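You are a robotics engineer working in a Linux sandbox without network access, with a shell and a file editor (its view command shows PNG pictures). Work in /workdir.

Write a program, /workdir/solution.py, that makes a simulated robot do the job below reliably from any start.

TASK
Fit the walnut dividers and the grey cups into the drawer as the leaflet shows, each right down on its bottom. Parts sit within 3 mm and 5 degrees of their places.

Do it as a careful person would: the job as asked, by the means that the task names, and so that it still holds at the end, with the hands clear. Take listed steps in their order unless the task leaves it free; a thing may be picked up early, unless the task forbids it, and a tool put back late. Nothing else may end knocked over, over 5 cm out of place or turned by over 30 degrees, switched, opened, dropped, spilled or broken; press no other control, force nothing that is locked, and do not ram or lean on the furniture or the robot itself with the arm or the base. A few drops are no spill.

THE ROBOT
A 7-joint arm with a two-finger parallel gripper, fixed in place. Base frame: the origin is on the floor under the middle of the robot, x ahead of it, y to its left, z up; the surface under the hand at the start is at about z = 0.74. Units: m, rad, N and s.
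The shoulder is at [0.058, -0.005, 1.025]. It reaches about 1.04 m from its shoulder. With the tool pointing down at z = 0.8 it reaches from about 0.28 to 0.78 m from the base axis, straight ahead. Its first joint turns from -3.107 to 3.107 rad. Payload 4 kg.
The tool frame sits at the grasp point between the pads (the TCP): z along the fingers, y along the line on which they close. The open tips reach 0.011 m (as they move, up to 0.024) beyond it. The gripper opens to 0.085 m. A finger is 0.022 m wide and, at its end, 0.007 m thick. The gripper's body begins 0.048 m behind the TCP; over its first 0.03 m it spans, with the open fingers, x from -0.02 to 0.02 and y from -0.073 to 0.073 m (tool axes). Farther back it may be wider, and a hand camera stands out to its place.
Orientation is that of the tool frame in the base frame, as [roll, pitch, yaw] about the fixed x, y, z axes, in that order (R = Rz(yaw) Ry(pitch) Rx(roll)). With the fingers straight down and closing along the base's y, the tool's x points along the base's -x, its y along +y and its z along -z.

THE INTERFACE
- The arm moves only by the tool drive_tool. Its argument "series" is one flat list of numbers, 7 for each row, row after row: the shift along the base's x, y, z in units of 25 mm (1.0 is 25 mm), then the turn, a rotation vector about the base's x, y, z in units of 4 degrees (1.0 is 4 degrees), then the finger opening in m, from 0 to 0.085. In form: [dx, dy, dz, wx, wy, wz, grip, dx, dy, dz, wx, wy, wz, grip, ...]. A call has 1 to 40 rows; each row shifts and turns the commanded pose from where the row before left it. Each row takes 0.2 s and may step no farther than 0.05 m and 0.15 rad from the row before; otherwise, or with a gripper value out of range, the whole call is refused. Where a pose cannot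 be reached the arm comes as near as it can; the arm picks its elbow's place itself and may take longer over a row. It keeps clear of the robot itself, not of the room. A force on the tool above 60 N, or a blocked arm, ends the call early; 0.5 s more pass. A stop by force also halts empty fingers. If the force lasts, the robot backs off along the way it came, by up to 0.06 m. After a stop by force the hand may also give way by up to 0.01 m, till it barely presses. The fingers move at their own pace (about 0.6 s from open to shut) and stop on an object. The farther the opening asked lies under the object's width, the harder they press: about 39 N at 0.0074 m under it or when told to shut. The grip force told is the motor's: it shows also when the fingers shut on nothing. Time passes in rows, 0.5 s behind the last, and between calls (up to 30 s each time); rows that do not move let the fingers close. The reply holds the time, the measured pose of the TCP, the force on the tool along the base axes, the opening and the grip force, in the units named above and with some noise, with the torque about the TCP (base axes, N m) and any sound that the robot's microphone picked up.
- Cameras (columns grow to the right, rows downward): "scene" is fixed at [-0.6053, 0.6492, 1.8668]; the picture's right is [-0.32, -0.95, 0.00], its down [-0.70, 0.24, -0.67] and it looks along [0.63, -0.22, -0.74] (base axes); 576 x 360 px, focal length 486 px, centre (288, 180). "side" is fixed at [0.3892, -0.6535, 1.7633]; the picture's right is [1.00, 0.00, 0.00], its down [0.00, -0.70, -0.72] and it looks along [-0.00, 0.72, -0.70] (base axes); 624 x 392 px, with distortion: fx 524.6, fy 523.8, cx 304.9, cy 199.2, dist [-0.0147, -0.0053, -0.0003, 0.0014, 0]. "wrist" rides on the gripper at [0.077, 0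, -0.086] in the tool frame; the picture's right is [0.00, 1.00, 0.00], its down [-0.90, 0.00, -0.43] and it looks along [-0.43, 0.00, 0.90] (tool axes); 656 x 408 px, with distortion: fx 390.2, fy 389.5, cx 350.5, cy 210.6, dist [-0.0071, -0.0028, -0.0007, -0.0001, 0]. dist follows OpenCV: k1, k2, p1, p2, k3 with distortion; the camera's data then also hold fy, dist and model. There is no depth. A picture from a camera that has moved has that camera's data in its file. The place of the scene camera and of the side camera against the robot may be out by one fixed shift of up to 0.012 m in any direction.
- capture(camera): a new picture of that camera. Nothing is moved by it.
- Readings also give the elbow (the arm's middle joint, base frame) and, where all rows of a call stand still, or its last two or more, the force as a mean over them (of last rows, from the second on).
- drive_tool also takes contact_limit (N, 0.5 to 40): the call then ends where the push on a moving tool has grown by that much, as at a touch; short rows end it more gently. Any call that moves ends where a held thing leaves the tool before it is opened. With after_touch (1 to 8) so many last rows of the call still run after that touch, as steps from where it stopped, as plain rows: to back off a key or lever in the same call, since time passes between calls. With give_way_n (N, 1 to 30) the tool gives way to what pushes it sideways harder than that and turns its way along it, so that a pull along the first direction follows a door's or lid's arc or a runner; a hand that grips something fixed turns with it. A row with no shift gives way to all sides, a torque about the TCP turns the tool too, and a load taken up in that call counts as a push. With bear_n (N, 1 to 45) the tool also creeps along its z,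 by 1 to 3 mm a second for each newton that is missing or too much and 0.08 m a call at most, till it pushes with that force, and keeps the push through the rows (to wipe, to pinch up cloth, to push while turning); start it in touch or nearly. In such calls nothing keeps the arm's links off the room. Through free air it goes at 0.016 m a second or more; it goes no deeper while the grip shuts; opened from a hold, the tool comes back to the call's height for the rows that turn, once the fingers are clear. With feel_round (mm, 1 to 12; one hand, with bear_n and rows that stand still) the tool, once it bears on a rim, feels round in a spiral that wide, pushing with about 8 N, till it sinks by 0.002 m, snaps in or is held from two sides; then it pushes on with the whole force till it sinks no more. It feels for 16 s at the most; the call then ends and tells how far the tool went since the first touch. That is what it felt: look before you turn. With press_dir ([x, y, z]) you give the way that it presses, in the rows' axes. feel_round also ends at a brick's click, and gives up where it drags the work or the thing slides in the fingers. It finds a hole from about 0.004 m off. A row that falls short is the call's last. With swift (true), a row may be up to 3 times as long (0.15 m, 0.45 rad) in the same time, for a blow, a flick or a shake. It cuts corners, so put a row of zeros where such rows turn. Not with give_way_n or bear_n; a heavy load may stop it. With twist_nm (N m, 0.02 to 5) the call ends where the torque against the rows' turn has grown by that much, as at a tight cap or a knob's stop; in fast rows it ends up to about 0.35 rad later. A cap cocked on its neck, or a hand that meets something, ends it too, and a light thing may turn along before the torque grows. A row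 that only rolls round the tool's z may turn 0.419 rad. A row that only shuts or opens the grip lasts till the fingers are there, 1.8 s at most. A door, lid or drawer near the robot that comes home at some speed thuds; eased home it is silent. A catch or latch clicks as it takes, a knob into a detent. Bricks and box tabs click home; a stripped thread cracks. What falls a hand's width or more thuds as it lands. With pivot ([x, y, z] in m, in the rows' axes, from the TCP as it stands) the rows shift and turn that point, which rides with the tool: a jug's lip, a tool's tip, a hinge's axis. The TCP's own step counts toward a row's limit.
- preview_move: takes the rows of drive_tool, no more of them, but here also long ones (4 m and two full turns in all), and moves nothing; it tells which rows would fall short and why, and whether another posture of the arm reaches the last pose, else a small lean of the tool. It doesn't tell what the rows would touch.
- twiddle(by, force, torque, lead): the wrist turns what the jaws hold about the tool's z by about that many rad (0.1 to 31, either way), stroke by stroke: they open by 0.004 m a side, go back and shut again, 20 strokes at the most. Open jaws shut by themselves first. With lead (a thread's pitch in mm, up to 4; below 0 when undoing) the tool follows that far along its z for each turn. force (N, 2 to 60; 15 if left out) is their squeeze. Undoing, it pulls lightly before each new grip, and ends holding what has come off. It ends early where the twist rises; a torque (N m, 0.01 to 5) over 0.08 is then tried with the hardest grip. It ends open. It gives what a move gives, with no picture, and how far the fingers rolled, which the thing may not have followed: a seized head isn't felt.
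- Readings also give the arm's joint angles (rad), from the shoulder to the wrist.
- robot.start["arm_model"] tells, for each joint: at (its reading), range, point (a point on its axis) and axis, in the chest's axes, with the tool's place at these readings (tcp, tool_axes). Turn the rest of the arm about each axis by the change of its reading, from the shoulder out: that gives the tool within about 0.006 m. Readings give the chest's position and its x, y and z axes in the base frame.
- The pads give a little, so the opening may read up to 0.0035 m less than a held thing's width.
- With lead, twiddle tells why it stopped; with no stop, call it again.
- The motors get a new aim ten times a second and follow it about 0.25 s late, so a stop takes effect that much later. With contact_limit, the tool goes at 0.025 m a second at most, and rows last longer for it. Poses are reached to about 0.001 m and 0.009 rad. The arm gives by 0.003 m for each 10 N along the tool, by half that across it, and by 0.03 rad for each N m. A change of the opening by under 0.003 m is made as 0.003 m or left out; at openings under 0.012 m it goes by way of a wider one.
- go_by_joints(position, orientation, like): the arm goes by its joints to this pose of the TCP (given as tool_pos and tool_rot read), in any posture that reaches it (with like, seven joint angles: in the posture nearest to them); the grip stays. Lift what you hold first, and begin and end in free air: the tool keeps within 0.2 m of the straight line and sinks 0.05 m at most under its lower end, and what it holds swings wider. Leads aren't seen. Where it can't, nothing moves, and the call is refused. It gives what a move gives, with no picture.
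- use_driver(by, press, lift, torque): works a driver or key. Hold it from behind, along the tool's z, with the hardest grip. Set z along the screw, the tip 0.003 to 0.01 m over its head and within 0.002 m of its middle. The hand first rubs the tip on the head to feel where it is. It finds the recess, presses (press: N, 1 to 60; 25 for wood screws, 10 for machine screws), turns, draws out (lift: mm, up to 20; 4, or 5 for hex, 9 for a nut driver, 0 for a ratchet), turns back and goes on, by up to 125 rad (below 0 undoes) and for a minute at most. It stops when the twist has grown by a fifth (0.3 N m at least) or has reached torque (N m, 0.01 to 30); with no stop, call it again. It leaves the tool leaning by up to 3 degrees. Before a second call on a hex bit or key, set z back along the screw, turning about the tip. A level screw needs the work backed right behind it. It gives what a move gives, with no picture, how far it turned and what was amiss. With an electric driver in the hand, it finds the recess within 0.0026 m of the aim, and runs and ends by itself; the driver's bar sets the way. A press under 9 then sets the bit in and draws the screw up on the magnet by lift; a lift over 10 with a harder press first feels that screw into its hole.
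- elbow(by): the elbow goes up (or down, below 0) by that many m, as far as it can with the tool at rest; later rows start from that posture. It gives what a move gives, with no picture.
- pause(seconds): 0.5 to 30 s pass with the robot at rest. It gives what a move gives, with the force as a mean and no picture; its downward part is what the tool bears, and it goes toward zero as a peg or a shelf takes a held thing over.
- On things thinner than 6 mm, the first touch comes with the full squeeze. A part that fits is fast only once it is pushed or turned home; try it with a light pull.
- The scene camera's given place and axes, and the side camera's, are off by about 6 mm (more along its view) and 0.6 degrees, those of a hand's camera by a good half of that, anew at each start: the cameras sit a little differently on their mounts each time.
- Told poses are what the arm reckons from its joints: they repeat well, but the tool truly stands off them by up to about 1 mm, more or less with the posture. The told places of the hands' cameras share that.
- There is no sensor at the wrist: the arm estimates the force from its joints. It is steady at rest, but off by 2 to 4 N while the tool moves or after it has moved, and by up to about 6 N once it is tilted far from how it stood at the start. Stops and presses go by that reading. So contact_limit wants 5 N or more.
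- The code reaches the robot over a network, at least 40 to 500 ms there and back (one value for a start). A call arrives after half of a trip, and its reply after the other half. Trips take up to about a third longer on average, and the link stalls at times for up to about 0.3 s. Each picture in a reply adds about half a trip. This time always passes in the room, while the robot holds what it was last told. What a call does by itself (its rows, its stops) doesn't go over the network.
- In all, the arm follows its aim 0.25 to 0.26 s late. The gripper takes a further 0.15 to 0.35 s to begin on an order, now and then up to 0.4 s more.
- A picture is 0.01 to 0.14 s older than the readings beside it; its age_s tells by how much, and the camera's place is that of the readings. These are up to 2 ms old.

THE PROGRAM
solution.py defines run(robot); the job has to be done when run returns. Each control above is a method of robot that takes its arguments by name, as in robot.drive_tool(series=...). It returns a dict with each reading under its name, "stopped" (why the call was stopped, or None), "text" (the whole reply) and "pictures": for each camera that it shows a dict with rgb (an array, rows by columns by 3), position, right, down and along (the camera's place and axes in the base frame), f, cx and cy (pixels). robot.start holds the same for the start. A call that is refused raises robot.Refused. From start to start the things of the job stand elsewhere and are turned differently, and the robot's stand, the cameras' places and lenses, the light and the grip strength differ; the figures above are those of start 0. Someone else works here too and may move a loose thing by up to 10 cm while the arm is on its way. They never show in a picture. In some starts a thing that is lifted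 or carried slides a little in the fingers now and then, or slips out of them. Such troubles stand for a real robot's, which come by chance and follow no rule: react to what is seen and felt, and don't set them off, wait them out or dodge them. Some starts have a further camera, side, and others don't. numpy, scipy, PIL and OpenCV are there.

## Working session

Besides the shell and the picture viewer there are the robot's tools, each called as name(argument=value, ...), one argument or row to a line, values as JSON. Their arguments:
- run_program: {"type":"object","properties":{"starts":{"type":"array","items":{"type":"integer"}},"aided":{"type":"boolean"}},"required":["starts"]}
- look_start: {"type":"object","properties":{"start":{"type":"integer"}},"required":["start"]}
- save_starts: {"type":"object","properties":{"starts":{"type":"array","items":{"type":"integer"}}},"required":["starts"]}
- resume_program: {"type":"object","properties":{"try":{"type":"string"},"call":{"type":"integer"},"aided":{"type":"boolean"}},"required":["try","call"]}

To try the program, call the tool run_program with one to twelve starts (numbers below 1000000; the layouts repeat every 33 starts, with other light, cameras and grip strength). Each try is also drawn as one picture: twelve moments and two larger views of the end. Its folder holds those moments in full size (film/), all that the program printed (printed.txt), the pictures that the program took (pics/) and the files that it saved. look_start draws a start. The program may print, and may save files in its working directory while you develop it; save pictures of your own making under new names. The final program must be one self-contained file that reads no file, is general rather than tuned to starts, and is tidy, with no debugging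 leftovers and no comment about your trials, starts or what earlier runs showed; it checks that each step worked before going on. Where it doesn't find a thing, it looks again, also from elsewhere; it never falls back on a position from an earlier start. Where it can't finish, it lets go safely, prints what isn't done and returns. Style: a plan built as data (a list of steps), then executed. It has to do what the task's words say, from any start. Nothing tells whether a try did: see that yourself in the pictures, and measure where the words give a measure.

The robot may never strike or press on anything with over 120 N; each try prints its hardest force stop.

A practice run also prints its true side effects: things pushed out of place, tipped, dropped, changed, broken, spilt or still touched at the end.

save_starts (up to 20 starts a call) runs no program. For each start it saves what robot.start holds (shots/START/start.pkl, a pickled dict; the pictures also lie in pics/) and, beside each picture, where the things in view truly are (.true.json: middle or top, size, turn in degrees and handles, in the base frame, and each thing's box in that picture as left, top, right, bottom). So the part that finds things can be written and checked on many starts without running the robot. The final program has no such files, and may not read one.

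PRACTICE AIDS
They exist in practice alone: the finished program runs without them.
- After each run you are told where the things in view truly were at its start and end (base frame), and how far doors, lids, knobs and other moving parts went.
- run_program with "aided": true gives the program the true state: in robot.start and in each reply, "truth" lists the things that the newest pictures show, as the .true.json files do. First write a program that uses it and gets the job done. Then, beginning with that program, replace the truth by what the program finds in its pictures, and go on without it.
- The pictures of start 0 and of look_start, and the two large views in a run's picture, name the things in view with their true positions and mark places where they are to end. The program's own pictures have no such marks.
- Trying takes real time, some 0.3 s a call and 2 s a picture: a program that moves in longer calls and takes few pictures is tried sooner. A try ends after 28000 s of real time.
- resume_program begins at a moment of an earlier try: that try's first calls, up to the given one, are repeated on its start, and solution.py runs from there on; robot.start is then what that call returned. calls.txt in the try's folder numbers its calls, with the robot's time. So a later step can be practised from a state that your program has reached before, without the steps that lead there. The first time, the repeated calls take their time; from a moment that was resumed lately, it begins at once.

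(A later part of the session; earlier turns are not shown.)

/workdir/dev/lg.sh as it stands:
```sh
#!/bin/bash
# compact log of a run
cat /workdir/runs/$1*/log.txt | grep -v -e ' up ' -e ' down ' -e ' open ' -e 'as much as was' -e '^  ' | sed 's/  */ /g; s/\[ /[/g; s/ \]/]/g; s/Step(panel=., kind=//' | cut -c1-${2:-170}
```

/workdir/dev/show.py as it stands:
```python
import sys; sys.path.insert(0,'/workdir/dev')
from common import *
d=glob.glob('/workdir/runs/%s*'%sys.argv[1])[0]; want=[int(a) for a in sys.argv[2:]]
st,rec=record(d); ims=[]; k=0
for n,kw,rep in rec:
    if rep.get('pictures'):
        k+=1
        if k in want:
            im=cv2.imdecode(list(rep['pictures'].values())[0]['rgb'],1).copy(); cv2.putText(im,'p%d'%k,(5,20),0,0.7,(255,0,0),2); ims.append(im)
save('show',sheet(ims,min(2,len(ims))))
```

run_program(
  starts=[30,23,32,1,10,11,13,19,17,18,21,22],
  aided=true,
)

```text
start 30: the program ran to its end; ended at 636 s after 304 calls; force stops 0; side effects: none; picture: runs/026_start30/film.png
truly, at the start (base frame, m): long divider middle [0.486, 0.512, 0.77], turned -44.0 degrees; long divider middle [0.514, 0.541, 0.77], turned -44.0 degrees; notched crossbar middle [0.165, 0.682, 0.77], turned -19.0 degrees; notched crossbar middle [0.205, 0.668, 0.77], turned -19.0 degrees; short divider middle [0.433, 0.114, 0.77], turned -38.0 degrees; short divider middle [0.469, 0.086, 0.77], turned -38.0 degrees; short divider middle [0.504, 0.058, 0.77], turned -38.0 degrees; short divider middle [0.547, 0.249, 0.77], turned -45.0 degrees; short divider middle [0.579, 0.218, 0.77], turned -45.0 degrees; short divider middle [0.611, 0.186, 0.77], turned -45.0 degrees; square cup middle [0.026, 0.509, 0.769], turned -49.0 degrees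; square cup middle [-0.021, 0.708, 0.769], turned -44.0 degrees; square cup middle [0.031, 0.772, 0.769], turned -129.0 degrees; wide slotted block middle [0.469, 0.086, 0.751], turned -38.0 degrees; grooved drawer middle [0.332, 0.396, 0.786], turned -45.0 degrees; wide slotted block middle [0.579, 0.218, 0.751], turned -45.0 degrees
truly, at the end (base frame, m): long divider middle [0.349, 0.428, 0.771], turned -45.0 degrees; long divider middle [0.3, 0.379, 0.771], turned -45.0 degrees; notched crossbar middle [0.372, 0.357, 0.771], turned -45.0 degrees; notched crossbar middle [0.419, 0.31, 0.771], turned -45.0 degrees; short divider middle [0.325, 0.403, 0.771], turned -45.0 degrees; short divider middle [0.231, 0.497, 0.771], turned -45.0 degrees; short divider middle [0.229, 0.401, 0.771], turned -45.0 degrees; short divider middle [0.28, 0.546, 0.771], turned -45.0 degrees; short divider middle [0.374, 0.452, 0.771], turned -45.0 degrees; short divider middle [0.327, 0.499, 0.771], turned -45.0 degrees; square cup middle [0.347, 0.284, 0.778], turned -136.0 degrees; square cup middle [0.444, 0.382, 0.778], turned -135.0 degrees; square cup middle [0.442, 0.287, 0.778], turned 136.0 degrees; grooved drawer middle [0.332, 0.396, 0.786], turned -45.0 degrees; long slotted block middle [0.5, 0.527, 0.751], turned 47.0 degrees; wide slotted block middle [0.579, 0.217, 0.751], turned -45.0 degrees

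start 23: the program ran to its end; ended at 55 s after 26 calls; force stops 0; side effects: none; picture: runs/026_start23/film.png
truly, at the start (base frame, m): long divider middle [0.385, 0.575, 0.77], turned -47.0 degrees; long divider middle [0.415, 0.603, 0.77], turned -47.0 degrees; notched crossbar middle [0.106, 0.638, 0.77], turned -27.0 degrees; notched crossbar middle [0.143, 0.619, 0.77], turned -27.0 degrees; short divider middle [0.506, 0.202, 0.77], turned -54.0 degrees; short divider middle [0.533, 0.166, 0.77], turned -54.0 degrees; short divider middle [0.559, 0.129, 0.77], turned -54.0 degrees; short divider middle [0.602, 0.294, 0.77], turned -30.0 degrees; short divider middle [0.641, 0.272, 0.77], turned -30.0 degrees; short divider middle [0.68, 0.249, 0.77], turned -30.0 degrees; square cup middle [-0.06, 0.6, 0.769], turned -63.0 degrees; square cup middle [-0.1, 0.717, 0.769], turned 107.0 degrees; square cup middle [0.223, 0.803, 0.769], turned 54.0 degrees; narrow slotted block middle [0.124, 0.628, 0.751], turned -27.0 degrees
truly, at the end (base frame, m): long divider middle [0.385, 0.575, 0.77], turned -47.0 degrees; long divider middle [0.415, 0.603, 0.77], turned -47.0 degrees; notched crossbar middle [0.106, 0.638, 0.77], turned -27.0 degrees; notched crossbar middle [0.143, 0.619, 0.77], turned -27.0 degrees; short divider middle [0.506, 0.202, 0.77], turned -54.0 degrees; short divider middle [0.533, 0.166, 0.77], turned -54.0 degrees; short divider middle [0.559, 0.129, 0.77], turned -54.0 degrees; short divider middle [0.602, 0.294, 0.77], turned -30.0 degrees; short divider middle [0.641, 0.272, 0.77], turned -30.0 degrees; short divider middle [0.68, 0.249, 0.77], turned -30.0 degrees; square cup middle [-0.06, 0.6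, 0.769], turned -63.0 degrees; square cup middle [-0.1, 0.717, 0.769], turned 107.0 degrees; square cup middle [0.223, 0.803, 0.769], turned 54.0 degrees
Traceback (most recent call last):
  File "solution.py", line 1174, in run
    try: _run(_Recorder(robot))
         ~~~~^^^^^^^^^^^^^^^^^^
  File "solution.py", line 1144, in run
    job.calibrate()
    ~~~~~~~~~~~~~^^
  File "solution.py", line 993, in calibrate
    views, fits = map(list, zip(self.find_drawer()))
                                ~~~~~~~~~~~~~~~~^^
  File "solution.py", line 988, in find_drawer
    raise Trouble("the drawer is nowhere to be seen")
<run_path>.Trouble: the drawer is nowhere to be seen

start 32: the program ran to its end; ended at 559 s after 296 calls; force stops 0; side effects: none; picture: runs/026_start32/film.png
truly, at the start (base frame, m): long divider middle [0.555, 0.481, 0.77], turned -37.0 degrees; long divider middle [0.579, 0.513, 0.77], turned -37.0 degrees; notched crossbar middle [0.166, 0.648, 0.77], turned -55.0 degrees; notched crossbar middle [0.19, 0.613, 0.77], turned -55.0 degrees; short divider middle [0.567, 0.112, 0.77], turned -21.0 degrees; short divider middle [0.609, 0.096, 0.77], turned -21.0 degrees; short divider middle [0.651, 0.079, 0.77], turned -21.0 degrees; short divider middle [0.659, 0.204, 0.77], turned -35.0 degrees; short divider middle [0.696, 0.178, 0.77], turned -35.0 degrees; short divider middle [0.733, 0.152, 0.77], turned -35.0 degrees; square cup middle [0.024, 0.659, 0.769], turned 132.0 degrees; square cup middle [0.081, 0.818, 0.769], turned 133.0 degrees; square cup middle [0.169, 0.768, 0.769], turned -138.0 degrees; wide slotted block middle [0.609, 0.096, 0.751], turned -21.0 degrees; wide slotted block middle [0.696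, 0.178, 0.751], turned -35.0 degrees; grooved drawer middle [0.403, 0.396, 0.786], turned -45.0 degrees
truly, at the end (base frame, m): long divider middle [0.42, 0.428, 0.771], turned -45.0 degrees; long divider middle [0.372, 0.379, 0.771], turned -45.0 degrees; notched crossbar middle [0.443, 0.357, 0.771], turned -45.0 degrees; notched crossbar middle [0.489, 0.31, 0.771], turned -45.0 degrees; short divider middle [0.396, 0.403, 0.771], turned -45.0 degrees; short divider middle [0.303, 0.496, 0.771], turned -45.0 degrees; short divider middle [0.445, 0.453, 0.771], turned -45.0 degrees; short divider middle [0.301, 0.402, 0.771], turned -45.0 degrees; short divider middle [0.398, 0.499, 0.771], turned -45.0 degrees; short divider middle [0.351, 0.546, 0.771], turned -45.0 degrees; square cup middle [0.417, 0.285, 0.778], turned 46.0 degrees; square cup middle [0.514, 0.288, 0.778], turned -45.0 degrees; square cup middle [0.514, 0.382, 0.778], turned -135.0 degrees; grooved drawer middle [0.403, 0.397, 0.786], turned -45.0 degrees; long slotted block middle [0.567, 0.497, 0.751], turned 52.0 degrees; narrow slotted block middle [0.178, 0.63, 0.751], turned -55.0 degrees

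start 1: the program ran to its end; ended at 870 s after 526 calls; force stops 0; side effects: tidy bar1 is still touched; picture: runs/026_start1/film.png
truly, at the start (base frame, m): long divider middle [0.545, 0.438, 0.77], turned -48.0 degrees; long divider middle [0.575, 0.465, 0.77], turned -48.0 degrees; notched crossbar middle [0.289, 0.614, 0.77], turned -51.0 degrees; notched crossbar middle [0.316, 0.582, 0.77], turned -51.0 degrees; short divider middle [0.564, 0.004, 0.77], turned -13.0 degrees; short divider middle [0.608, -0.006, 0.77], turned -13.0 degrees; short divider middle [0.652, -0.016, 0.77], turned -13.0 degrees; short divider middle [0.744, 0.154, 0.77], turned -52.0 degrees; short divider middle [0.772, 0.119, 0.77], turned -52.0 degrees; short divider middle [0.8, 0.083, 0.77], turned -52.0 degrees; square cup middle [0.131, 0.425, 0.769], turned 113.0 degrees; square cup middle [0.152, 0.647, 0.769], turned 11.0 degrees; square cup middle [0.237, 0.767, 0.769], turned 114.0 degrees; narrow slotted block middle [0.302, 0.598, 0.751], turned -51.0 degrees; grooved drawer middle [0.438, 0.29, 0.786], turned -45.0 degrees
truly, at the end (base frame, m): long divider middle [0.455, 0.322, 0.771], turned -45.0 degrees; long divider middle [0.407, 0.273, 0.771], turned -45.0 degrees; notched crossbar middle [0.287, 0.616, 0.77], turned -49.0 degrees; notched crossbar middle [0.542, 0.223, 0.81], turned -45.0 degrees; short divider middle [0.564, 0.004, 0.77], turned -13.0 degrees; short divider middle [0.608, -0.006, 0.77], turned -13.0 degrees; short divider middle [0.652, -0.016, 0.77], turned -13.0 degrees; short divider middle [0.744, 0.154, 0.77], turned -52.0 degrees; short divider middle [0.772, 0.119, 0.77], turned -52.0 degrees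; short divider middle [0.8, 0.083, 0.77], turned -52.0 degrees; square cup middle [0.131, 0.425, 0.769], turned 113.0 degrees; square cup middle [0.152, 0.647, 0.769], turned 11.0 degrees; square cup middle [0.237, 0.767, 0.769], turned 114.0 degrees; grooved drawer middle [0.438, 0.29, 0.786], turned -45.0 degrees; wide slotted block middle [0.608, -0.006, 0.751], turned -13.0 degrees; long slotted block middle [0.559, 0.451, 0.751], turned 42.0 degrees
solution.py:1022: RuntimeWarning: invalid value encountered in arccos
  note("PICK", part.kind, "tilt", np.degrees(np.arccos(-tool[2, 2])), "roll", roll(tool) / DEG, "seen", found.match, found.count, untwist(inv(part.pose) @ found.pose) / U, true_part(found.pose))
Traceback (most recent call last):
  File "solution.py", line 1174, in run
    try: _run(_Recorder(robot))
         ~~~~^^^^^^^^^^^^^^^^^^
  File "solution.py", line 1148, in run
    job.fit_part(step)
    ~~~~~~~~~~~~^^^^^^
  File "solution.py", line 1136, in fit_part
    raise Trouble("gave up")
<run_path>.Trouble: gave up

start 10: the program ran to its end; ended at 479 s after 274 calls; force stops 0; side effects: none; picture: runs/026_start10/film.png
truly, at the start (base frame, m): long divider middle [0.706, -0.015, 0.77], turned -102.0 degrees; long divider middle [0.745, -0.023, 0.77], turned -102.0 degrees; notched crossbar middle [0.629, 0.379, 0.77], turned -73.0 degrees; notched crossbar middle [0.641, 0.338, 0.77], turned -73.0 degrees; short divider middle [0.491, -0.245, 0.77], turned -102.0 degrees; short divider middle [0.481, -0.289, 0.77], turned -102.0 degrees; short divider middle [0.472, -0.333, 0.77], turned -102.0 degrees; short divider middle [0.609, -0.249, 0.77], turned -99.0 degrees; short divider middle [0.602, -0.294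, 0.77], turned -99.0 degrees; short divider middle [0.595, -0.338, 0.77], turned -99.0 degrees; square cup middle [0.441, 0.479, 0.769], turned -3.0 degrees; square cup middle [0.525, 0.592, 0.769], turned 164.0 degrees; square cup middle [0.713, 0.571, 0.769], turned 169.0 degrees; wide slotted block middle [0.481, -0.289, 0.751], turned -102.0 degrees; wide slotted block middle [0.602, -0.294, 0.751], turned -99.0 degrees; grooved drawer middle [0.515, 0.045, 0.786], turned -90.0 degrees
truly, at the end (base frame, m): long divider middle [0.55, 0.055, 0.771], turned -90.0 degrees; long divider middle [0.481, 0.055, 0.771], turned -90.0 degrees; notched crossbar middle [0.515, -0.077, 0.771], turned -90.0 degrees; notched crossbar middle [0.646, 0.291, 0.743], turned -98.0 degrees; short divider middle [0.491, -0.245, 0.77], turned -102.0 degrees; short divider middle [0.481, -0.289, 0.77], turned -102.0 degrees; short divider middle [0.472, -0.333, 0.77], turned -102.0 degrees; short divider middle [0.609, -0.249, 0.77], turned -99.0 degrees; short divider middle [0.602, -0.294, 0.77], turned -99.0 degrees; short divider middle [0.595, -0.338, 0.77], turned -99.0 degrees; square cup middle [0.441, 0.479, 0.769], turned -3.0 degrees; square cup middle [0.525, 0.592, 0.769], turned 164.0 degrees; square cup middle [0.713, 0.571, 0.769], turned 169.0 degrees; narrow slotted block middle [0.635, 0.359, 0.751], turned -73.0 degrees; grooved drawer middle [0.515, 0.045, 0.786], turned -90.0 degrees
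Traceback (most recent call last):
  File "solution.py", line 1174, in run
    try: _run(_Recorder(robot))
         ~~~~^^^^^^^^^^^^^^^^^^
  File "solution.py", line 1148, in run
    job.fit_part(step)
    ~~~~~~~~~~~~^^^^^^
  File "solution.py", line 1136, in fit_part
    raise Trouble("gave up")
<run_path>.Trouble: gave up

start 11: the program ran to its end; ended at 551 s after 287 calls; force stops 0; side effects: none; picture: runs/026_start11/film.png
truly, at the start (base frame, m): long divider middle [0.637, 0.126, 0.77], turned -81.0 degrees; long divider middle [0.677, 0.133, 0.77], turned -81.0 degrees; notched crossbar middle [0.56, 0.453, 0.77], turned -81.0 degrees; notched crossbar middle [0.566, 0.412, 0.77], turned -81.0 degrees; short divider middle [0.347, -0.129, 0.77], turned -93.0 degrees; short divider middle [0.345, -0.174, 0.77], turned -93.0 degrees; short divider middle [0.342, -0.219, 0.77], turned -93.0 degrees; short divider middle [0.586, -0.137, 0.77], turned -60.0 degrees; short divider middle [0.608, -0.176, 0.77], turned -60.0 degrees; short divider middle [0.63, -0.215, 0.77], turned -60.0 degrees; square cup middle [0.366, 0.564, 0.769], turned -64.0 degrees; square cup middle [0.499, 0.548, 0.769], turned -87.0 degrees; square cup middle [0.518, 0.668, 0.769], turned -158.0 degrees; grooved drawer middle [0.465, 0.145, 0.786], turned -90.0 degrees; wide slotted block middle [0.345, -0.174, 0.751], turned -93.0 degrees; long slotted block middle [0.657, 0.129, 0.751], turned 9.0 degrees
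truly, at the end (base frame, m): long divider middle [0.499, 0.155, 0.771], turned -90.0 degrees; long divider middle [0.43, 0.155, 0.771], turned -90.0 degrees; notched crossbar middle [0.465, 0.089, 0.771], turned -90.0 degrees; notched crossbar middle [0.465, 0.023, 0.771], turned -90.0 degrees; short divider middle [0.465, 0.155, 0.771], turned -90.0 degrees; short divider middle [0.465, 0.287, 0.771], turned -90.0 degrees; short divider middle [0.395, 0.221, 0.771], turned -90.0 degrees; short divider middle [0.534, 0.155, 0.771], turned -90.0 degrees; short divider middle [0.534, 0.221, 0.771], turned -90.0 degrees; short divider middle [0.534, 0.287, 0.771], turned -90.0 degrees; square cup middle [0.395, 0.057, 0.778], turned -90.0 degrees; square cup middle [0.535, 0.056, 0.778], turned 180.0 degrees; square cup middle [0.466, -0.011, 0.778], turned 91.0 degrees; grooved drawer middle [0.465, 0.145, 0.786], turned -90.0 degrees; long slotted block middle [0.655, 0.129, 0.751], turned 9.0 degrees; narrow slotted block middle [0.563, 0.433, 0.751], turned -81.0 degrees

start 13: the program ran to its end; ended at 546 s after 286 calls; force stops 0; side effects: none; picture: runs/026_start13/film.png
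truly, at the start (base frame, m): long divider middle [0.371, 0.515, 0.77], turned -45.0 degrees; long divider middle [0.399, 0.544, 0.77], turned -45.0 degrees; notched crossbar middle [0.066, 0.635, 0.77], turned -61.0 degrees; notched crossbar middle [0.086, 0.599, 0.77], turned -61.0 degrees; short divider middle [0.459, 0.121, 0.77], turned -8.0 degrees; short divider middle [0.503, 0.114, 0.77], turned -8.0 degrees; short divider middle [0.548, 0.108, 0.77], turned -8.0 degrees; short divider middle [0.588, 0.363, 0.77], turned -44.0 degrees; short divider middle [0.621, 0.332, 0.77], turned -44.0 degrees; short divider middle [0.653, 0.3, 0.77], turned -44.0 degrees; square cup middle [-0.043, 0.522, 0.769], turned 134.0 degrees; square cup middle [-0.116, 0.663, 0.769], turned -166.0 degrees; square cup middle [-0.003, 0.688, 0.769], turned 96.0 degrees; wide slotted block middle [0.503, 0.114, 0.751], turned -8.0 degrees; wide slotted block middle [0.621, 0.332, 0.751], turned -44.0 degrees; grooved drawer middle [0.261, 0.396, 0.786], turned -45.0 degrees
truly, at the end (base frame, m): long divider middle [0.279, 0.428, 0.771], turned -45.0 degrees; long divider middle [0.23, 0.379, 0.771], turned -45.0 degrees; notched crossbar middle [0.301, 0.356, 0.771], turned -45.0 degrees; notched crossbar middle [0.348, 0.31, 0.771], turned -45.0 degrees; short divider middle [0.254, 0.403, 0.771], turned -45.0 degrees; short divider middle [0.161, 0.496, 0.771], turned -45.0 degrees; short divider middle [0.303, 0.452, 0.771], turned -45.0 degrees; short divider middle [0.159, 0.401, 0.771], turned -45.0 degrees; short divider middle [0.256, 0.498, 0.771], turned -45.0 degrees; short divider middle [0.21, 0.545, 0.771], turned -45.0 degrees; square cup middle [0.276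, 0.283, 0.778], turned 45.0 degrees; square cup middle [0.374, 0.382, 0.778], turned 135.0 degrees; square cup middle [0.369, 0.286, 0.778], turned -45.0 degrees; grooved drawer middle [0.261, 0.396, 0.786], turned -45.0 degrees; long slotted block middle [0.385, 0.53, 0.751], turned 46.0 degrees; narrow slotted block middle [0.076, 0.617, 0.751], turned -60.0 degrees

start 19: the program ran to its end; ended at 684 s after 290 calls; force stops 0; side effects: none; picture: runs/026_start19/film.png
truly, at the start (base frame, m): long divider middle [0.761, 0.018, 0.77], turned -81.0 degrees; long divider middle [0.801, 0.024, 0.77], turned -81.0 degrees; notched crossbar middle [0.586, 0.406, 0.77], turned -96.0 degrees; notched crossbar middle [0.581, 0.364, 0.77], turned -96.0 degrees; short divider middle [0.54, -0.176, 0.77], turned -88.0 degrees; short divider middle [0.542, -0.221, 0.77], turned -88.0 degrees; short divider middle [0.544, -0.266, 0.77], turned -88.0 degrees; short divider middle [0.657, -0.208, 0.77], turned -100.0 degrees; short divider middle [0.649, -0.252, 0.77], turned -100.0 degrees; short divider middle [0.641, -0.297, 0.77], turned -100.0 degrees; square cup middle [0.48, 0.57, 0.769], turned 148.0 degrees; square cup middle [0.591, 0.514, 0.769], turned 51.0 degrees; square cup middle [0.769, 0.491, 0.769], turned 46.0 degrees; grooved drawer middle [0.565, 0.095, 0.786], turned -90.0 degrees; wide slotted block middle [0.542, -0.221, 0.751], turned -88.0 degrees; long slotted block middle [0.781, 0.021, 0.751], turned 9.0 degrees
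truly, at the end (base frame, m): long divider middle [0.6, 0.105, 0.771], turned -90.0 degrees; long divider middle [0.531, 0.105, 0.771], turned -90.0 degrees; notched crossbar middle [0.566, 0.039, 0.771], turned -90.0 degrees; notched crossbar middle [0.566, -0.027, 0.771], turned -90.0 degrees; short divider middle [0.565, 0.105, 0.771], turned -90.0 degrees; short divider middle [0.565, 0.238, 0.771], turned -90.0 degrees; short divider middle [0.497, 0.171, 0.771], turned -90.0 degrees; short divider middle [0.635, 0.105, 0.771], turned -90.0 degrees; short divider middle [0.634, 0.171, 0.771], turned -90.0 degrees; short divider middle [0.635, 0.237, 0.771], turned -90.0 degrees; square cup middle [0.495, 0.004, 0.778], turned 90.0 degrees; square cup middle [0.635, 0.007, 0.778], turned 1.0 degrees; square cup middle [0.565, -0.059, 0.778], turned -90.0 degrees; grooved drawer middle [0.565, 0.095, 0.786], turned -90.0 degrees; long slotted block middle [0.781, 0.022, 0.751], turned 8.0 degrees; narrow slotted block middle [0.584, 0.386, 0.751], turned -96.0 degrees

start 17: the program ran to its end; ended at 535 s after 290 calls; force stops 0; side effects: none; picture: runs/026_start17/film.png
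truly, at the start (base frame, m): long divider middle [0.482, 0.499, 0.77], turned -55.0 degrees; long divider middle [0.515, 0.522, 0.77], turned -55.0 degrees; notched crossbar middle [0.139, 0.685, 0.77], turned -39.0 degrees; notched crossbar middle [0.172, 0.659, 0.77], turned -39.0 degrees; short divider middle [0.505, 0.166, 0.77], turned -43.0 degrees; short divider middle [0.538, 0.135, 0.77], turned -43.0 degrees; short divider middle [0.571, 0.105, 0.77], turned -43.0 degrees; short divider middle [0.59, 0.209, 0.77], turned -23.0 degrees; short divider middle [0.632, 0.192, 0.77], turned -23.0 degrees; short divider middle [0.673, 0.174, 0.77], turned -23.0 degrees; square cup middle [0.015, 0.59, 0.769], turned -34.0 degrees; square cup middle [0.029, 0.78, 0.769], turned 164.0 degrees; square cup middle [0.224, 0.832, 0.769], turned -50.0 degrees; wide slotted block middle [0.538, 0.135, 0.751], turned -43.0 degrees; grooved drawer middle [0.332, 0.396, 0.786], turned -45.0 degrees; wide slotted block middle [0.632, 0.192, 0.751], turned -23.0 degrees
truly, at the end (base frame, m): long divider middle [0.35, 0.428, 0.771], turned -45.0 degrees; long divider middle [0.301, 0.379, 0.771], turned -45.0 degrees; notched crossbar middle [0.372, 0.357, 0.771], turned -45.0 degrees; notched crossbar middle [0.419, 0.31, 0.771], turned -45.0 degrees; short divider middle [0.326, 0.403, 0.771], turned -45.0 degrees; short divider middle [0.232, 0.497, 0.771], turned -45.0 degrees; short divider middle [0.23, 0.401, 0.771], turned -45.0 degrees; short divider middle [0.374, 0.452, 0.771], turned -45.0 degrees; short divider middle [0.327, 0.499, 0.771], turned -45.0 degrees; short divider middle [0.281, 0.546, 0.771], turned -45.0 degrees; square cup middle [0.349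, 0.285, 0.778], turned -45.0 degrees; square cup middle [0.443, 0.382, 0.778], turned 136.0 degrees; square cup middle [0.442, 0.286, 0.778], turned -135.0 degrees; grooved drawer middle [0.332, 0.396, 0.786], turned -45.0 degrees; long slotted block middle [0.498, 0.511, 0.751], turned 35.0 degrees; narrow slotted block middle [0.156, 0.672, 0.751], turned -39.0 degrees

start 18: the program ran to its end; ended at 535 s after 284 calls; force stops 0; side effects: none; picture: runs/026_start18/film.png
truly, at the start (base frame, m): long divider middle [0.577, 0.019, 0.77], turned -92.0 degrees; long divider middle [0.617, 0.018, 0.77], turned -92.0 degrees; notched crossbar middle [0.501, 0.445, 0.77], turned -78.0 degrees; notched crossbar middle [0.51, 0.404, 0.77], turned -78.0 degrees; short divider middle [0.328, -0.159, 0.77], turned -56.0 degrees; short divider middle [0.354, -0.196, 0.77], turned -56.0 degrees; short divider middle [0.379, -0.233, 0.77], turned -56.0 degrees; short divider middle [0.505, -0.143, 0.77], turned -104.0 degrees; short divider middle [0.494, -0.187, 0.77], turned -104.0 degrees; short divider middle [0.483, -0.231, 0.77], turned -104.0 degrees; square cup middle [0.292, 0.627, 0.769], turned 110.0 degrees; square cup middle [0.552, 0.525, 0.769], turned -70.0 degrees; square cup middle [0.387, 0.63, 0.769], turned 25.0 degrees; grooved drawer middle [0.415, 0.145, 0.786], turned -90.0 degrees; narrow slotted block middle [0.505, 0.424, 0.751], turned -78.0 degrees
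truly, at the end (base frame, m): long divider middle [0.45, 0.155, 0.771], turned -90.0 degrees; long divider middle [0.381, 0.155, 0.771], turned -90.0 degrees; notched crossbar middle [0.416, 0.089, 0.771], turned -90.0 degrees; notched crossbar middle [0.416, 0.023, 0.771], turned -90.0 degrees; short divider middle [0.415, 0.287, 0.771], turned -90.0 degrees; short divider middle [0.484, 0.221, 0.771], turned -90.0 degrees; short divider middle [0.484, 0.287, 0.771], turned -90.0 degrees; short divider middle [0.415, 0.155, 0.771], turned -90.0 degrees; short divider middle [0.345, 0.221, 0.771], turned -90.0 degrees; short divider middle [0.484, 0.155, 0.771], turned -90.0 degrees; square cup middle [0.345, 0.057, 0.778], turned 0.0 degrees; square cup middle [0.484, 0.057, 0.778], turned -90.0 degrees; square cup middle [0.415, -0.009, 0.778], turned -90.0 degrees; grooved drawer middle [0.415, 0.146, 0.786], turned -90.0 degrees; long slotted block middle [0.595, 0.019, 0.751], turned -2.0 degrees; narrow slotted block middle [0.505, 0.424, 0.751], turned -78.0 degrees

start 21: the program ran to its end; ended at 376 s after 228 calls; force stops 0; side effects: none; picture: runs/026_start21/film.png
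truly, at the start (base frame, m): long divider middle [0.614, 0.191, 0.77], turned -97.0 degrees; long divider middle [0.654, 0.186, 0.77], turned -97.0 degrees; notched crossbar middle [0.486, 0.516, 0.77], turned -104.0 degrees; notched crossbar middle [0.476, 0.475, 0.77], turned -104.0 degrees; short divider middle [0.398, -0.07, 0.77], turned -97.0 degrees; short divider middle [0.392, -0.115, 0.77], turned -97.0 degrees; short divider middle [0.386, -0.159, 0.77], turned -97.0 degrees; short divider middle [0.491, -0.131, 0.77], turned -91.0 degrees; short divider middle [0.491, -0.176, 0.77], turned -91.0 degrees; short divider middle [0.49, -0.221, 0.77], turned -91.0 degrees; square cup middle [0.324, 0.661, 0.769], turned 96.0 degrees; square cup middle [0.323, 0.526, 0.769], turned -26.0 degrees; square cup middle [0.616, 0.654, 0.769], turned -87.0 degrees; grooved drawer middle [0.415, 0.195, 0.786], turned -90.0 degrees; long slotted block middle [0.634, 0.189, 0.751], turned -7.0 degrees; wide slotted block middle [0.392, -0.115, 0.751], turned -97.0 degrees
truly, at the end (base frame, m): long divider middle [0.45, 0.205, 0.771], turned -90.0 degrees; long divider middle [0.38, 0.205, 0.771], turned -90.0 degrees; notched crossbar middle [0.486, 0.516, 0.77], turned -104.0 degrees; notched crossbar middle [0.476, 0.475, 0.77], turned -104.0 degrees; short divider middle [0.398, -0.07, 0.77], turned -97.0 degrees; short divider middle [0.392, -0.115, 0.77], turned -97.0 degrees; short divider middle [0.386, -0.159, 0.77], turned -97.0 degrees; short divider middle [0.491, -0.131, 0.77], turned -91.0 degrees; short divider middle [0.491, -0.176, 0.77], turned -91.0 degrees; short divider middle [0.49, -0.221, 0.77], turned -91.0 degrees; square cup middle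 [0.324, 0.661, 0.769], turned 96.0 degrees; square cup middle [0.323, 0.526, 0.769], turned -26.0 degrees; square cup middle [0.616, 0.654, 0.769], turned -87.0 degrees; wide slotted block middle [0.392, -0.115, 0.751], turned -97.0 degrees; grooved drawer middle [0.415, 0.195, 0.786], turned -90.0 degrees; wide slotted block middle [0.491, -0.176, 0.751], turned -91.0 degrees
Traceback (most recent call last):
  File "solution.py", line 1174, in run
    try: _run(_Recorder(robot))
         ~~~~^^^^^^^^^^^^^^^^^^
  File "solution.py", line 1148, in run
    job.fit_part(step)
    ~~~~~~~~~~~~^^^^^^
  File "solution.py", line 1136, in fit_part
    raise Trouble("gave up")
<run_path>.Trouble: gave up

start 22: the program ran to its end; ended at 650 s after 288 calls; force stops 0; side effects: none; picture: runs/026_start22/film.png
truly, at the start (base frame, m): long divider middle [0.376, 0.513, 0.77], turned -41.0 degrees; long divider middle [0.402, 0.543, 0.77], turned -41.0 degrees; notched crossbar middle [0.051, 0.625, 0.77], turned -42.0 degrees; notched crossbar middle [0.083, 0.597, 0.77], turned -42.0 degrees; short divider middle [0.435, 0.121, 0.77], turned -32.0 degrees; short divider middle [0.474, 0.097, 0.77], turned -32.0 degrees; short divider middle [0.512, 0.073, 0.77], turned -32.0 degrees; short divider middle [0.546, 0.312, 0.77], turned -23.0 degrees; short divider middle [0.588, 0.294, 0.77], turned -23.0 degrees; short divider middle [0.629, 0.276, 0.77], turned -23.0 degrees; square cup middle [-0.075, 0.648, 0.769], turned 174.0 degrees; square cup middle [-0.041, 0.798, 0.769], turned 67.0 degrees; square cup middle [0.155, 0.782, 0.769], turned 144.0 degrees; grooved drawer middle [0.261, 0.396, 0.786], turned -45.0 degrees; long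 slotted block middle [0.389, 0.528, 0.751], turned 49.0 degrees; narrow slotted block middle [0.067, 0.611, 0.751], turned -42.0 degrees
truly, at the end (base frame, m): long divider middle [0.278, 0.427, 0.771], turned -45.0 degrees; long divider middle [0.23, 0.379, 0.771], turned -45.0 degrees; notched crossbar middle [0.301, 0.356, 0.771], turned -45.0 degrees; notched crossbar middle [0.347, 0.309, 0.771], turned -45.0 degrees; short divider middle [0.254, 0.403, 0.771], turned -45.0 degrees; short divider middle [0.161, 0.496, 0.771], turned -45.0 degrees; short divider middle [0.159, 0.401, 0.771], turned -45.0 degrees; short divider middle [0.21, 0.546, 0.771], turned -45.0 degrees; short divider middle [0.303, 0.452, 0.771], turned -45.0 degrees; short divider middle [0.257, 0.498, 0.771], turned -45.0 degrees; square cup middle [0.276, 0.284, 0.778], turned 135.0 degrees; square cup middle [0.37, 0.286, 0.778], turned -43.0 degrees; square cup middle [0.373, 0.38, 0.778], turned 135.0 degrees; grooved drawer middle [0.261, 0.396, 0.786], turned -45.0 degrees; long slotted block middle [0.387, 0.526, 0.751], turned 48.0 degrees; narrow slotted block middle [0.067, 0.611, 0.751], turned -42.0 degrees
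```

```bash
cd /workdir/dev; cat > sm.sh <<'E'
#!/bin/bash
# one-paragraph summary of each run folder
for d in /workdir/runs/$1*; do echo "== $(basename $d) pushes $(grep -c ' push [0-9]' $d/log.txt) failed $(grep -c FAILED $d/log.txt) rubs $(grep -c ' rub' $d/log.txt) last $(grep MARK $d/log.txt | tail -1 | cut -d' ' -f3-4) surveys $(grep ' survey' $d/log.txt | cut -d' ' -f4 | tr '\n' ' ')"; grep -e TROUBLE -e CRASH -e 'put down' -e '!!' $d/log.txt | grep -v 'as much as was asked \[\]' | sed 's/  */ /g' | cut -c1-${2:-130} | head -${3:-12}; done
E
./sm.sh 026; ./lg.sh 026_start23; ./lg.sh 026_start21 | tail -22
```

```text
== 026_start1 pushes 73 failed 67 rubs 18 last MARK 2 surveys 13 
#119 p30 TROUBLE the crossbar does not go in
#125 p31 put down 0 2.59 0.0 [0.6 0.7 1.7]
#170 p40 TROUBLE the crossbar does not go in
#176 p41 put down 0 1.54 0.0 [0.3 0.8 2.2]
#248 p57 TROUBLE the crossbar does not go in
#254 p58 put down 0 3.16 5.53 [-0.2 1. -1.1]
#299 p67 TROUBLE the crossbar does not go in
#305 p68 put down 0 -0.55 0.0 [-0.5 1.4 1.8]
#351 p78 TROUBLE the crossbar does not go in
#357 p79 put down 0 -3.95 25.74 [1.2 2.7 4.1]
#402 p88 TROUBLE the crossbar does not go in
#408 p89 put down 0 -1.59 0.0 [0. 1.9 1.2]
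== 026_start10 pushes 4 failed 0 rubs 0 last MARK 3 surveys 13 10 9 10 9 7 9 4 6 
#73 p22 !! drive_tool stopped in row 6: the held thing left the tool []
#73 p22 TROUBLE the arm was stopped on its way: stopped in row 6: the held thing left the tool; the commanded pose i
#115 p36 TROUBLE no crossbar is to be seen
#137 p46 TROUBLE no crossbar is to be seen
#159 p56 TROUBLE no crossbar is to be seen
#184 p67 TROUBLE no crossbar is to be seen
#206 p77 TROUBLE no crossbar is to be seen
#229 p87 TROUBLE no crossbar is to be seen
#251 p97 TROUBLE no crossbar is to be seen
#274 p107 TROUBLE no crossbar is to be seen
#274 p107 CRASH Trouble('gave up') [' File "solution.py", line 1136, in fit_part', ' raise Trouble("gave up")']
== 026_start11 pushes 22 failed 0 rubs 0 last MARK 12 surveys 13 
== 026_start13 pushes 22 failed 0 rubs 0 last MARK 12 surveys 13 
== 026_start17 pushes 22 failed 0 rubs 0 last MARK 12 surveys 13 
== 026_start18 pushes 22 failed 0 rubs 0 last MARK 12 surveys 13 
== 026_start19 pushes 22 failed 0 rubs 0 last MARK 12 surveys 13 
== 026_start21 pushes 2 failed 0 rubs 0 last MARK 1 surveys 13 11 10 11 11 10 11 11 
#72 p21 TROUBLE the long divider is not right down in its place
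#94 p31 TROUBLE no long divider is to be seen
#116 p41 TROUBLE no long divider is to be seen
#138 p51 TROUBLE no long divider is to be seen
#160 p61 TROUBLE no long divider is to be seen
#184 p72 TROUBLE no long divider is to be seen
#206 p82 TROUBLE no long divider is to be seen
#228 p92 TROUBLE no long divider is to be seen
#228 p92 CRASH Trouble('gave up') [' File "solution.py", line 1136, in fit_part', ' raise Trouble("gave up")']
== 026_start22 pushes 22 failed 0 rubs 0 last MARK 12 surveys 13 
== 026_start23 pushes 0 failed 0 rubs 0 last  surveys 
#26 p14 CRASH Trouble('the drawer is nowhere to be seen') [' File "solution.py", line 988, in find_drawer', ' raise Trouble("the d
== 026_start30 pushes 22 failed 0 rubs 0 last MARK 12 surveys 13 
#220 p49 put down 0 -0.43 0.0 [1. 0.4 2.7]
== 026_start32 pushes 23 failed 1 rubs 0 last MARK 12 surveys 13 
#3 p2 drawer 0.41 [302.56 391.83 741.48 -5.82 -52.7 2368.06]
#5 p3 drawer 0.6 [315.52 397.65 741.42 47.24 -10.9 -777.69]
#26 p14 CRASH Trouble('the drawer is nowhere to be seen') [' File "solution.py", line 988, in find_drawer', ' raise Trouble("the drawer is nowhere to be seen")']
#26 p14 real 90.03 cpu 13.49
#94 p31 TROUBLE no long divider is to be seen
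#98 p32 drawer 0.87 [416.2 204.59 739.32 -0.86 -2.29 -1570.46]
#116 p41 survey 10 [('cu', -322, -93), ('cu', -453, -95), ('cu', -447, 201), ('cr', -312, 70), ('sh', 276, -18), ('sh', 320, -24), ('sh', 364, -30), ('cr', -271, 60), ('s
#116 p41 TROUBLE no long divider is to be seen
#120 p42 drawer 0.87 [416.19 204.18 739.3 -1.16 -4.81 -1570.48]
#138 p51 survey 11 [('cu', -320, -91), ('cu', -449, 201), ('cu', -455, -90), ('sh', 426, 74), ('sh', 275, -18), ('sh', 381, 75), ('cr', -312, 71), ('cr', -271, 60), ('sh'
#138 p51 TROUBLE no long divider is to be seen
#142 p52 drawer 0.87 [415.7 203.75 739.27 -2.78 -4.12 -1571.14]
#160 p61 survey 11 [('cu', -318, -91), ('cu', -450, 200), ('cu', -455, -91), ('sh', 318, -23), ('sh', 274, -17), ('sh', 380, 76), ('cr', -313, 70), ('cr', -272, 60), ('sh
#160 p61 TROUBLE no long divider is to be seen
#164 p62 drawer 0.54 [426.11 204.43 739.61 -11.82 4.62 -1571.31]
#166 p63 drawer 0.56 [426.81 208.64 751.51 -21.01 46.45 -1579.02]
#184 p72 survey 10 [('cu', -446, 189), ('cr', -308, 57), ('sh', 368, -36), ('sh', 324, -31), ('sh', 340, 68), ('sh', 280, -26), ('sh', 430, 68), ('sh', 384, 68), ('cr', -
#184 p72 TROUBLE no long divider is to be seen
#188 p73 drawer 0.85 [415.47 203.91 738.98 -3.25 -2.85 -1570.99]
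#206 p82 survey 11 [('cu', -321, -90), ('cu', -449, 198), ('cu', -455, -90), ('sh', 381, 76), ('sh', 426, 75), ('cr', -271, 61), ('sh', 275, -17), ('cr', -312, 71), ('sh'
#206 p82 TROUBLE no long divider is to be seen
#210 p83 drawer 0.86 [415.82 204.18 738.57 -0.67 -3.81 -1571.16]
#228 p92 survey 11 [('cu', -323, -93), ('cu', -454, -89), ('cu', -448, 201), ('sh', 275, -18), ('sh', 319, -23), ('sh', 364, -29), ('cr', -312, 70), ('sh', 380, 76), ('sh
#228 p92 TROUBLE no long divider is to be seen
#228 p92 CRASH Trouble('gave up') [' File "solution.py", line 1136, in fit_part', ' raise Trouble("gave up")']
#228 p92 real 495.56 cpu 38.66
```

```bash
cd /workdir/dev; ./lg.sh 026_start21 200 | sed -n '3,32p'; for s in 11 13 17 18 19 21 22 30 32; do echo -n "$s: "; grep PRESS ../runs/026_start$s/log.txt | awk '{printf "%.1f ", $4}'; echo; done; python3 show.py 026_start23 1 2 3 4 5 6
```

```text
#31 p15 survey 13 [('cu', -323, -91), ('cu', -456, -95), ('cu', -448, 201), ('lo', 19, 239), ('lo', 13, 199), ('cr', -312, 71), ('sh', 426, 75), ('cr', -271, 60), ('sh', 365, -28), ('sh', 320, -23), (
#31 p15 MARK 0 call 31 t 55.4
#33 p16 PICK long divider tilt 0.02 roll 63.87 seen 0.91 169 [0.4 -1.22 0.01 -0.01 0.02 -0.07] TRUE long d=[0.5 0. 0.3] tilt 0 z [8. 52.]
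#36 p16 shut 8.8 [-0.44 -0.11 0.01 -0.02 0.2 0.17] [-0.5 -0.2 0.8] 34.2
#39 p17 hand 0.88 [0.48 -0.17 -0.3 -0.04 0.24 -0.03]
#39 p17 drawer 0.9 [-0.17 -0.15 0.18 -0.08 0.02 -0.03] ends [101.65 102.16] TRUE long d=[0.2 -0.3 0.1] tilt 0 z [102. 146.]
#41 p17 settle [0.02 -0.1 67.12 0.08 -0.15 0.02]
#42 p17 push 68.0 [0. 0.] True [0.32 -0.1 46.32 0.08 0.14 0.3] [-1.7 -0.2 0.8]
#43 p18 follow 0.88 -0.66 0.88 -0.11
#43 p18 drawer 0.84 [-0.15 -0.01 -0.46 0. 0.08 0.02] ends [53.01 56.63] TRUE long d=[1. -0.2 1.] tilt 0 z [56. 100.]
#44 p18 sink [0. 0.] False [0.25 0.1 0.08 0.07 -0.61 0.29] [-0.9 -1.8 2.4]
#48 p18 PRESS 1.66 [0.4 -0.2 1.5] TRUE long d=[0.5 -0.4 0.8] tilt 0 z [9. 53.]
#49 p18 MARK 1 call 49 t 96.5
#51 p19 PICK long divider tilt 0.34 roll 65.56 seen 0.88 220 [0.01 -3.37 -0.04 0.01 -0.01 -0.24] TRUE long d=[1. 0.1 0.2] tilt 0 z [8. 52.]
#54 p19 shut 8.8 [-0.09 -0.73 -0.79 0.03 0.03 0.17] [-0.6 -1.1 1.1] 33.9
#57 p20 hand 0.82 [0.94 0. -0.28 -0.07 0.3 -0.01]
#57 p20 drawer 0.86 [0.17 0.04 0.49 0.08 0.03 0.03] ends [100.15 101.04] TRUE long d=[0.6 -0.9 0.7] tilt 0 z [100. 145.]
#59 p20 settle [-0.56 0.05 67.1 -0.19 -0.16 -0.18]
#60 p20 settle [0.24 -0.06 67.11 -0.19 -0.16 0.16]
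#61 p20 settle [0.04 -0.15 66.41 -0.19 -0.16 -0.3]
#62 p20 settle [-0.09 -0.11 66.81 -0.14 0.01 -0.01]
#63 p20 push 68.0 [0. 0.] True [-0.56 -0.31 46.71 -0.08 -0.1 0.28] [0.9 1.4 -0.2]
#64 p21 follow 0.88 -0.57 0.87 -0.24
#64 p21 drawer 0.81 [-0.14 0.04 -0.09 -0.03 -0.03 -0.04] ends [52.88 57.54] TRUE long d=[0.9 -0. 0.6] tilt 1 z [54. 102.]
#65 p21 sink [0. 0.] False [-0.53 -0.15 28.4 0.02 -0.64 0.26] [0.1 -0.2 1.8]
#69 p21 PRESS 29.68 [-0.1 0.4 0.7] TRUE long d=[0.5 -1.4 27.4] tilt 2 z [29. 87.]
#71 p21 PRESS 28.48 [0. -2.4 -0.3] TRUE long d=[0.5 -1.4 0.4] tilt 0 z [9. 53.]
#76 p22 drawer 0.86 [417.14 205.13 739.98 1.97 -4.17 -1571.48]
#94 p31 survey 11 [('cu', -322, -95), ('cu', -455, -92), ('cu', -450, 200), ('sh', 427, 74), ('cr', -312, 69), ('sh', 336, 76), ('sh', 382, 75), ('cr', -271, 59), ('sh', 365, -30), ('sh', 276, -19), (
#94 p31 TROUBLE no long divider is to be seen
11: 0.4 0.1 0.7 0.3 0.5 0.7 0.6 0.7 0.4 0.3 1.4 1.7 1.7 
13: 0.4 0.4 0.2 0.3 -0.0 -0.3 0.0 -0.0 0.2 -0.1 1.4 0.8 0.7 
17: -0.1 -0.1 0.2 -0.1 -0.5 -0.5 0.2 -0.5 -0.3 -0.0 1.0 1.1 1.4 
18: 0.3 0.3 0.4 0.1 0.3 0.6 0.4 0.8 0.5 0.2 1.2 1.1 1.3 
19: 0.9 0.6 0.7 0.3 0.5 1.1 0.4 0.2 0.5 0.7 1.2 0.9 1.3 
21: 1.7 29.7 28.5 
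22: 0.8 0.6 0.3 0.4 0.0 0.6 0.0 0.3 0.3 0.1 2.0 0.8 1.4 
30: 0.3 0.4 -0.1 0.2 0.3 0.3 -0.1 0.2 0.5 0.2 1.6 1.0 1.6 
32: 0.5 0.7 0.6 0.5 0.0 0.2 0.5 0.5 0.6 0.3 1.4 0.9 1.5 
```

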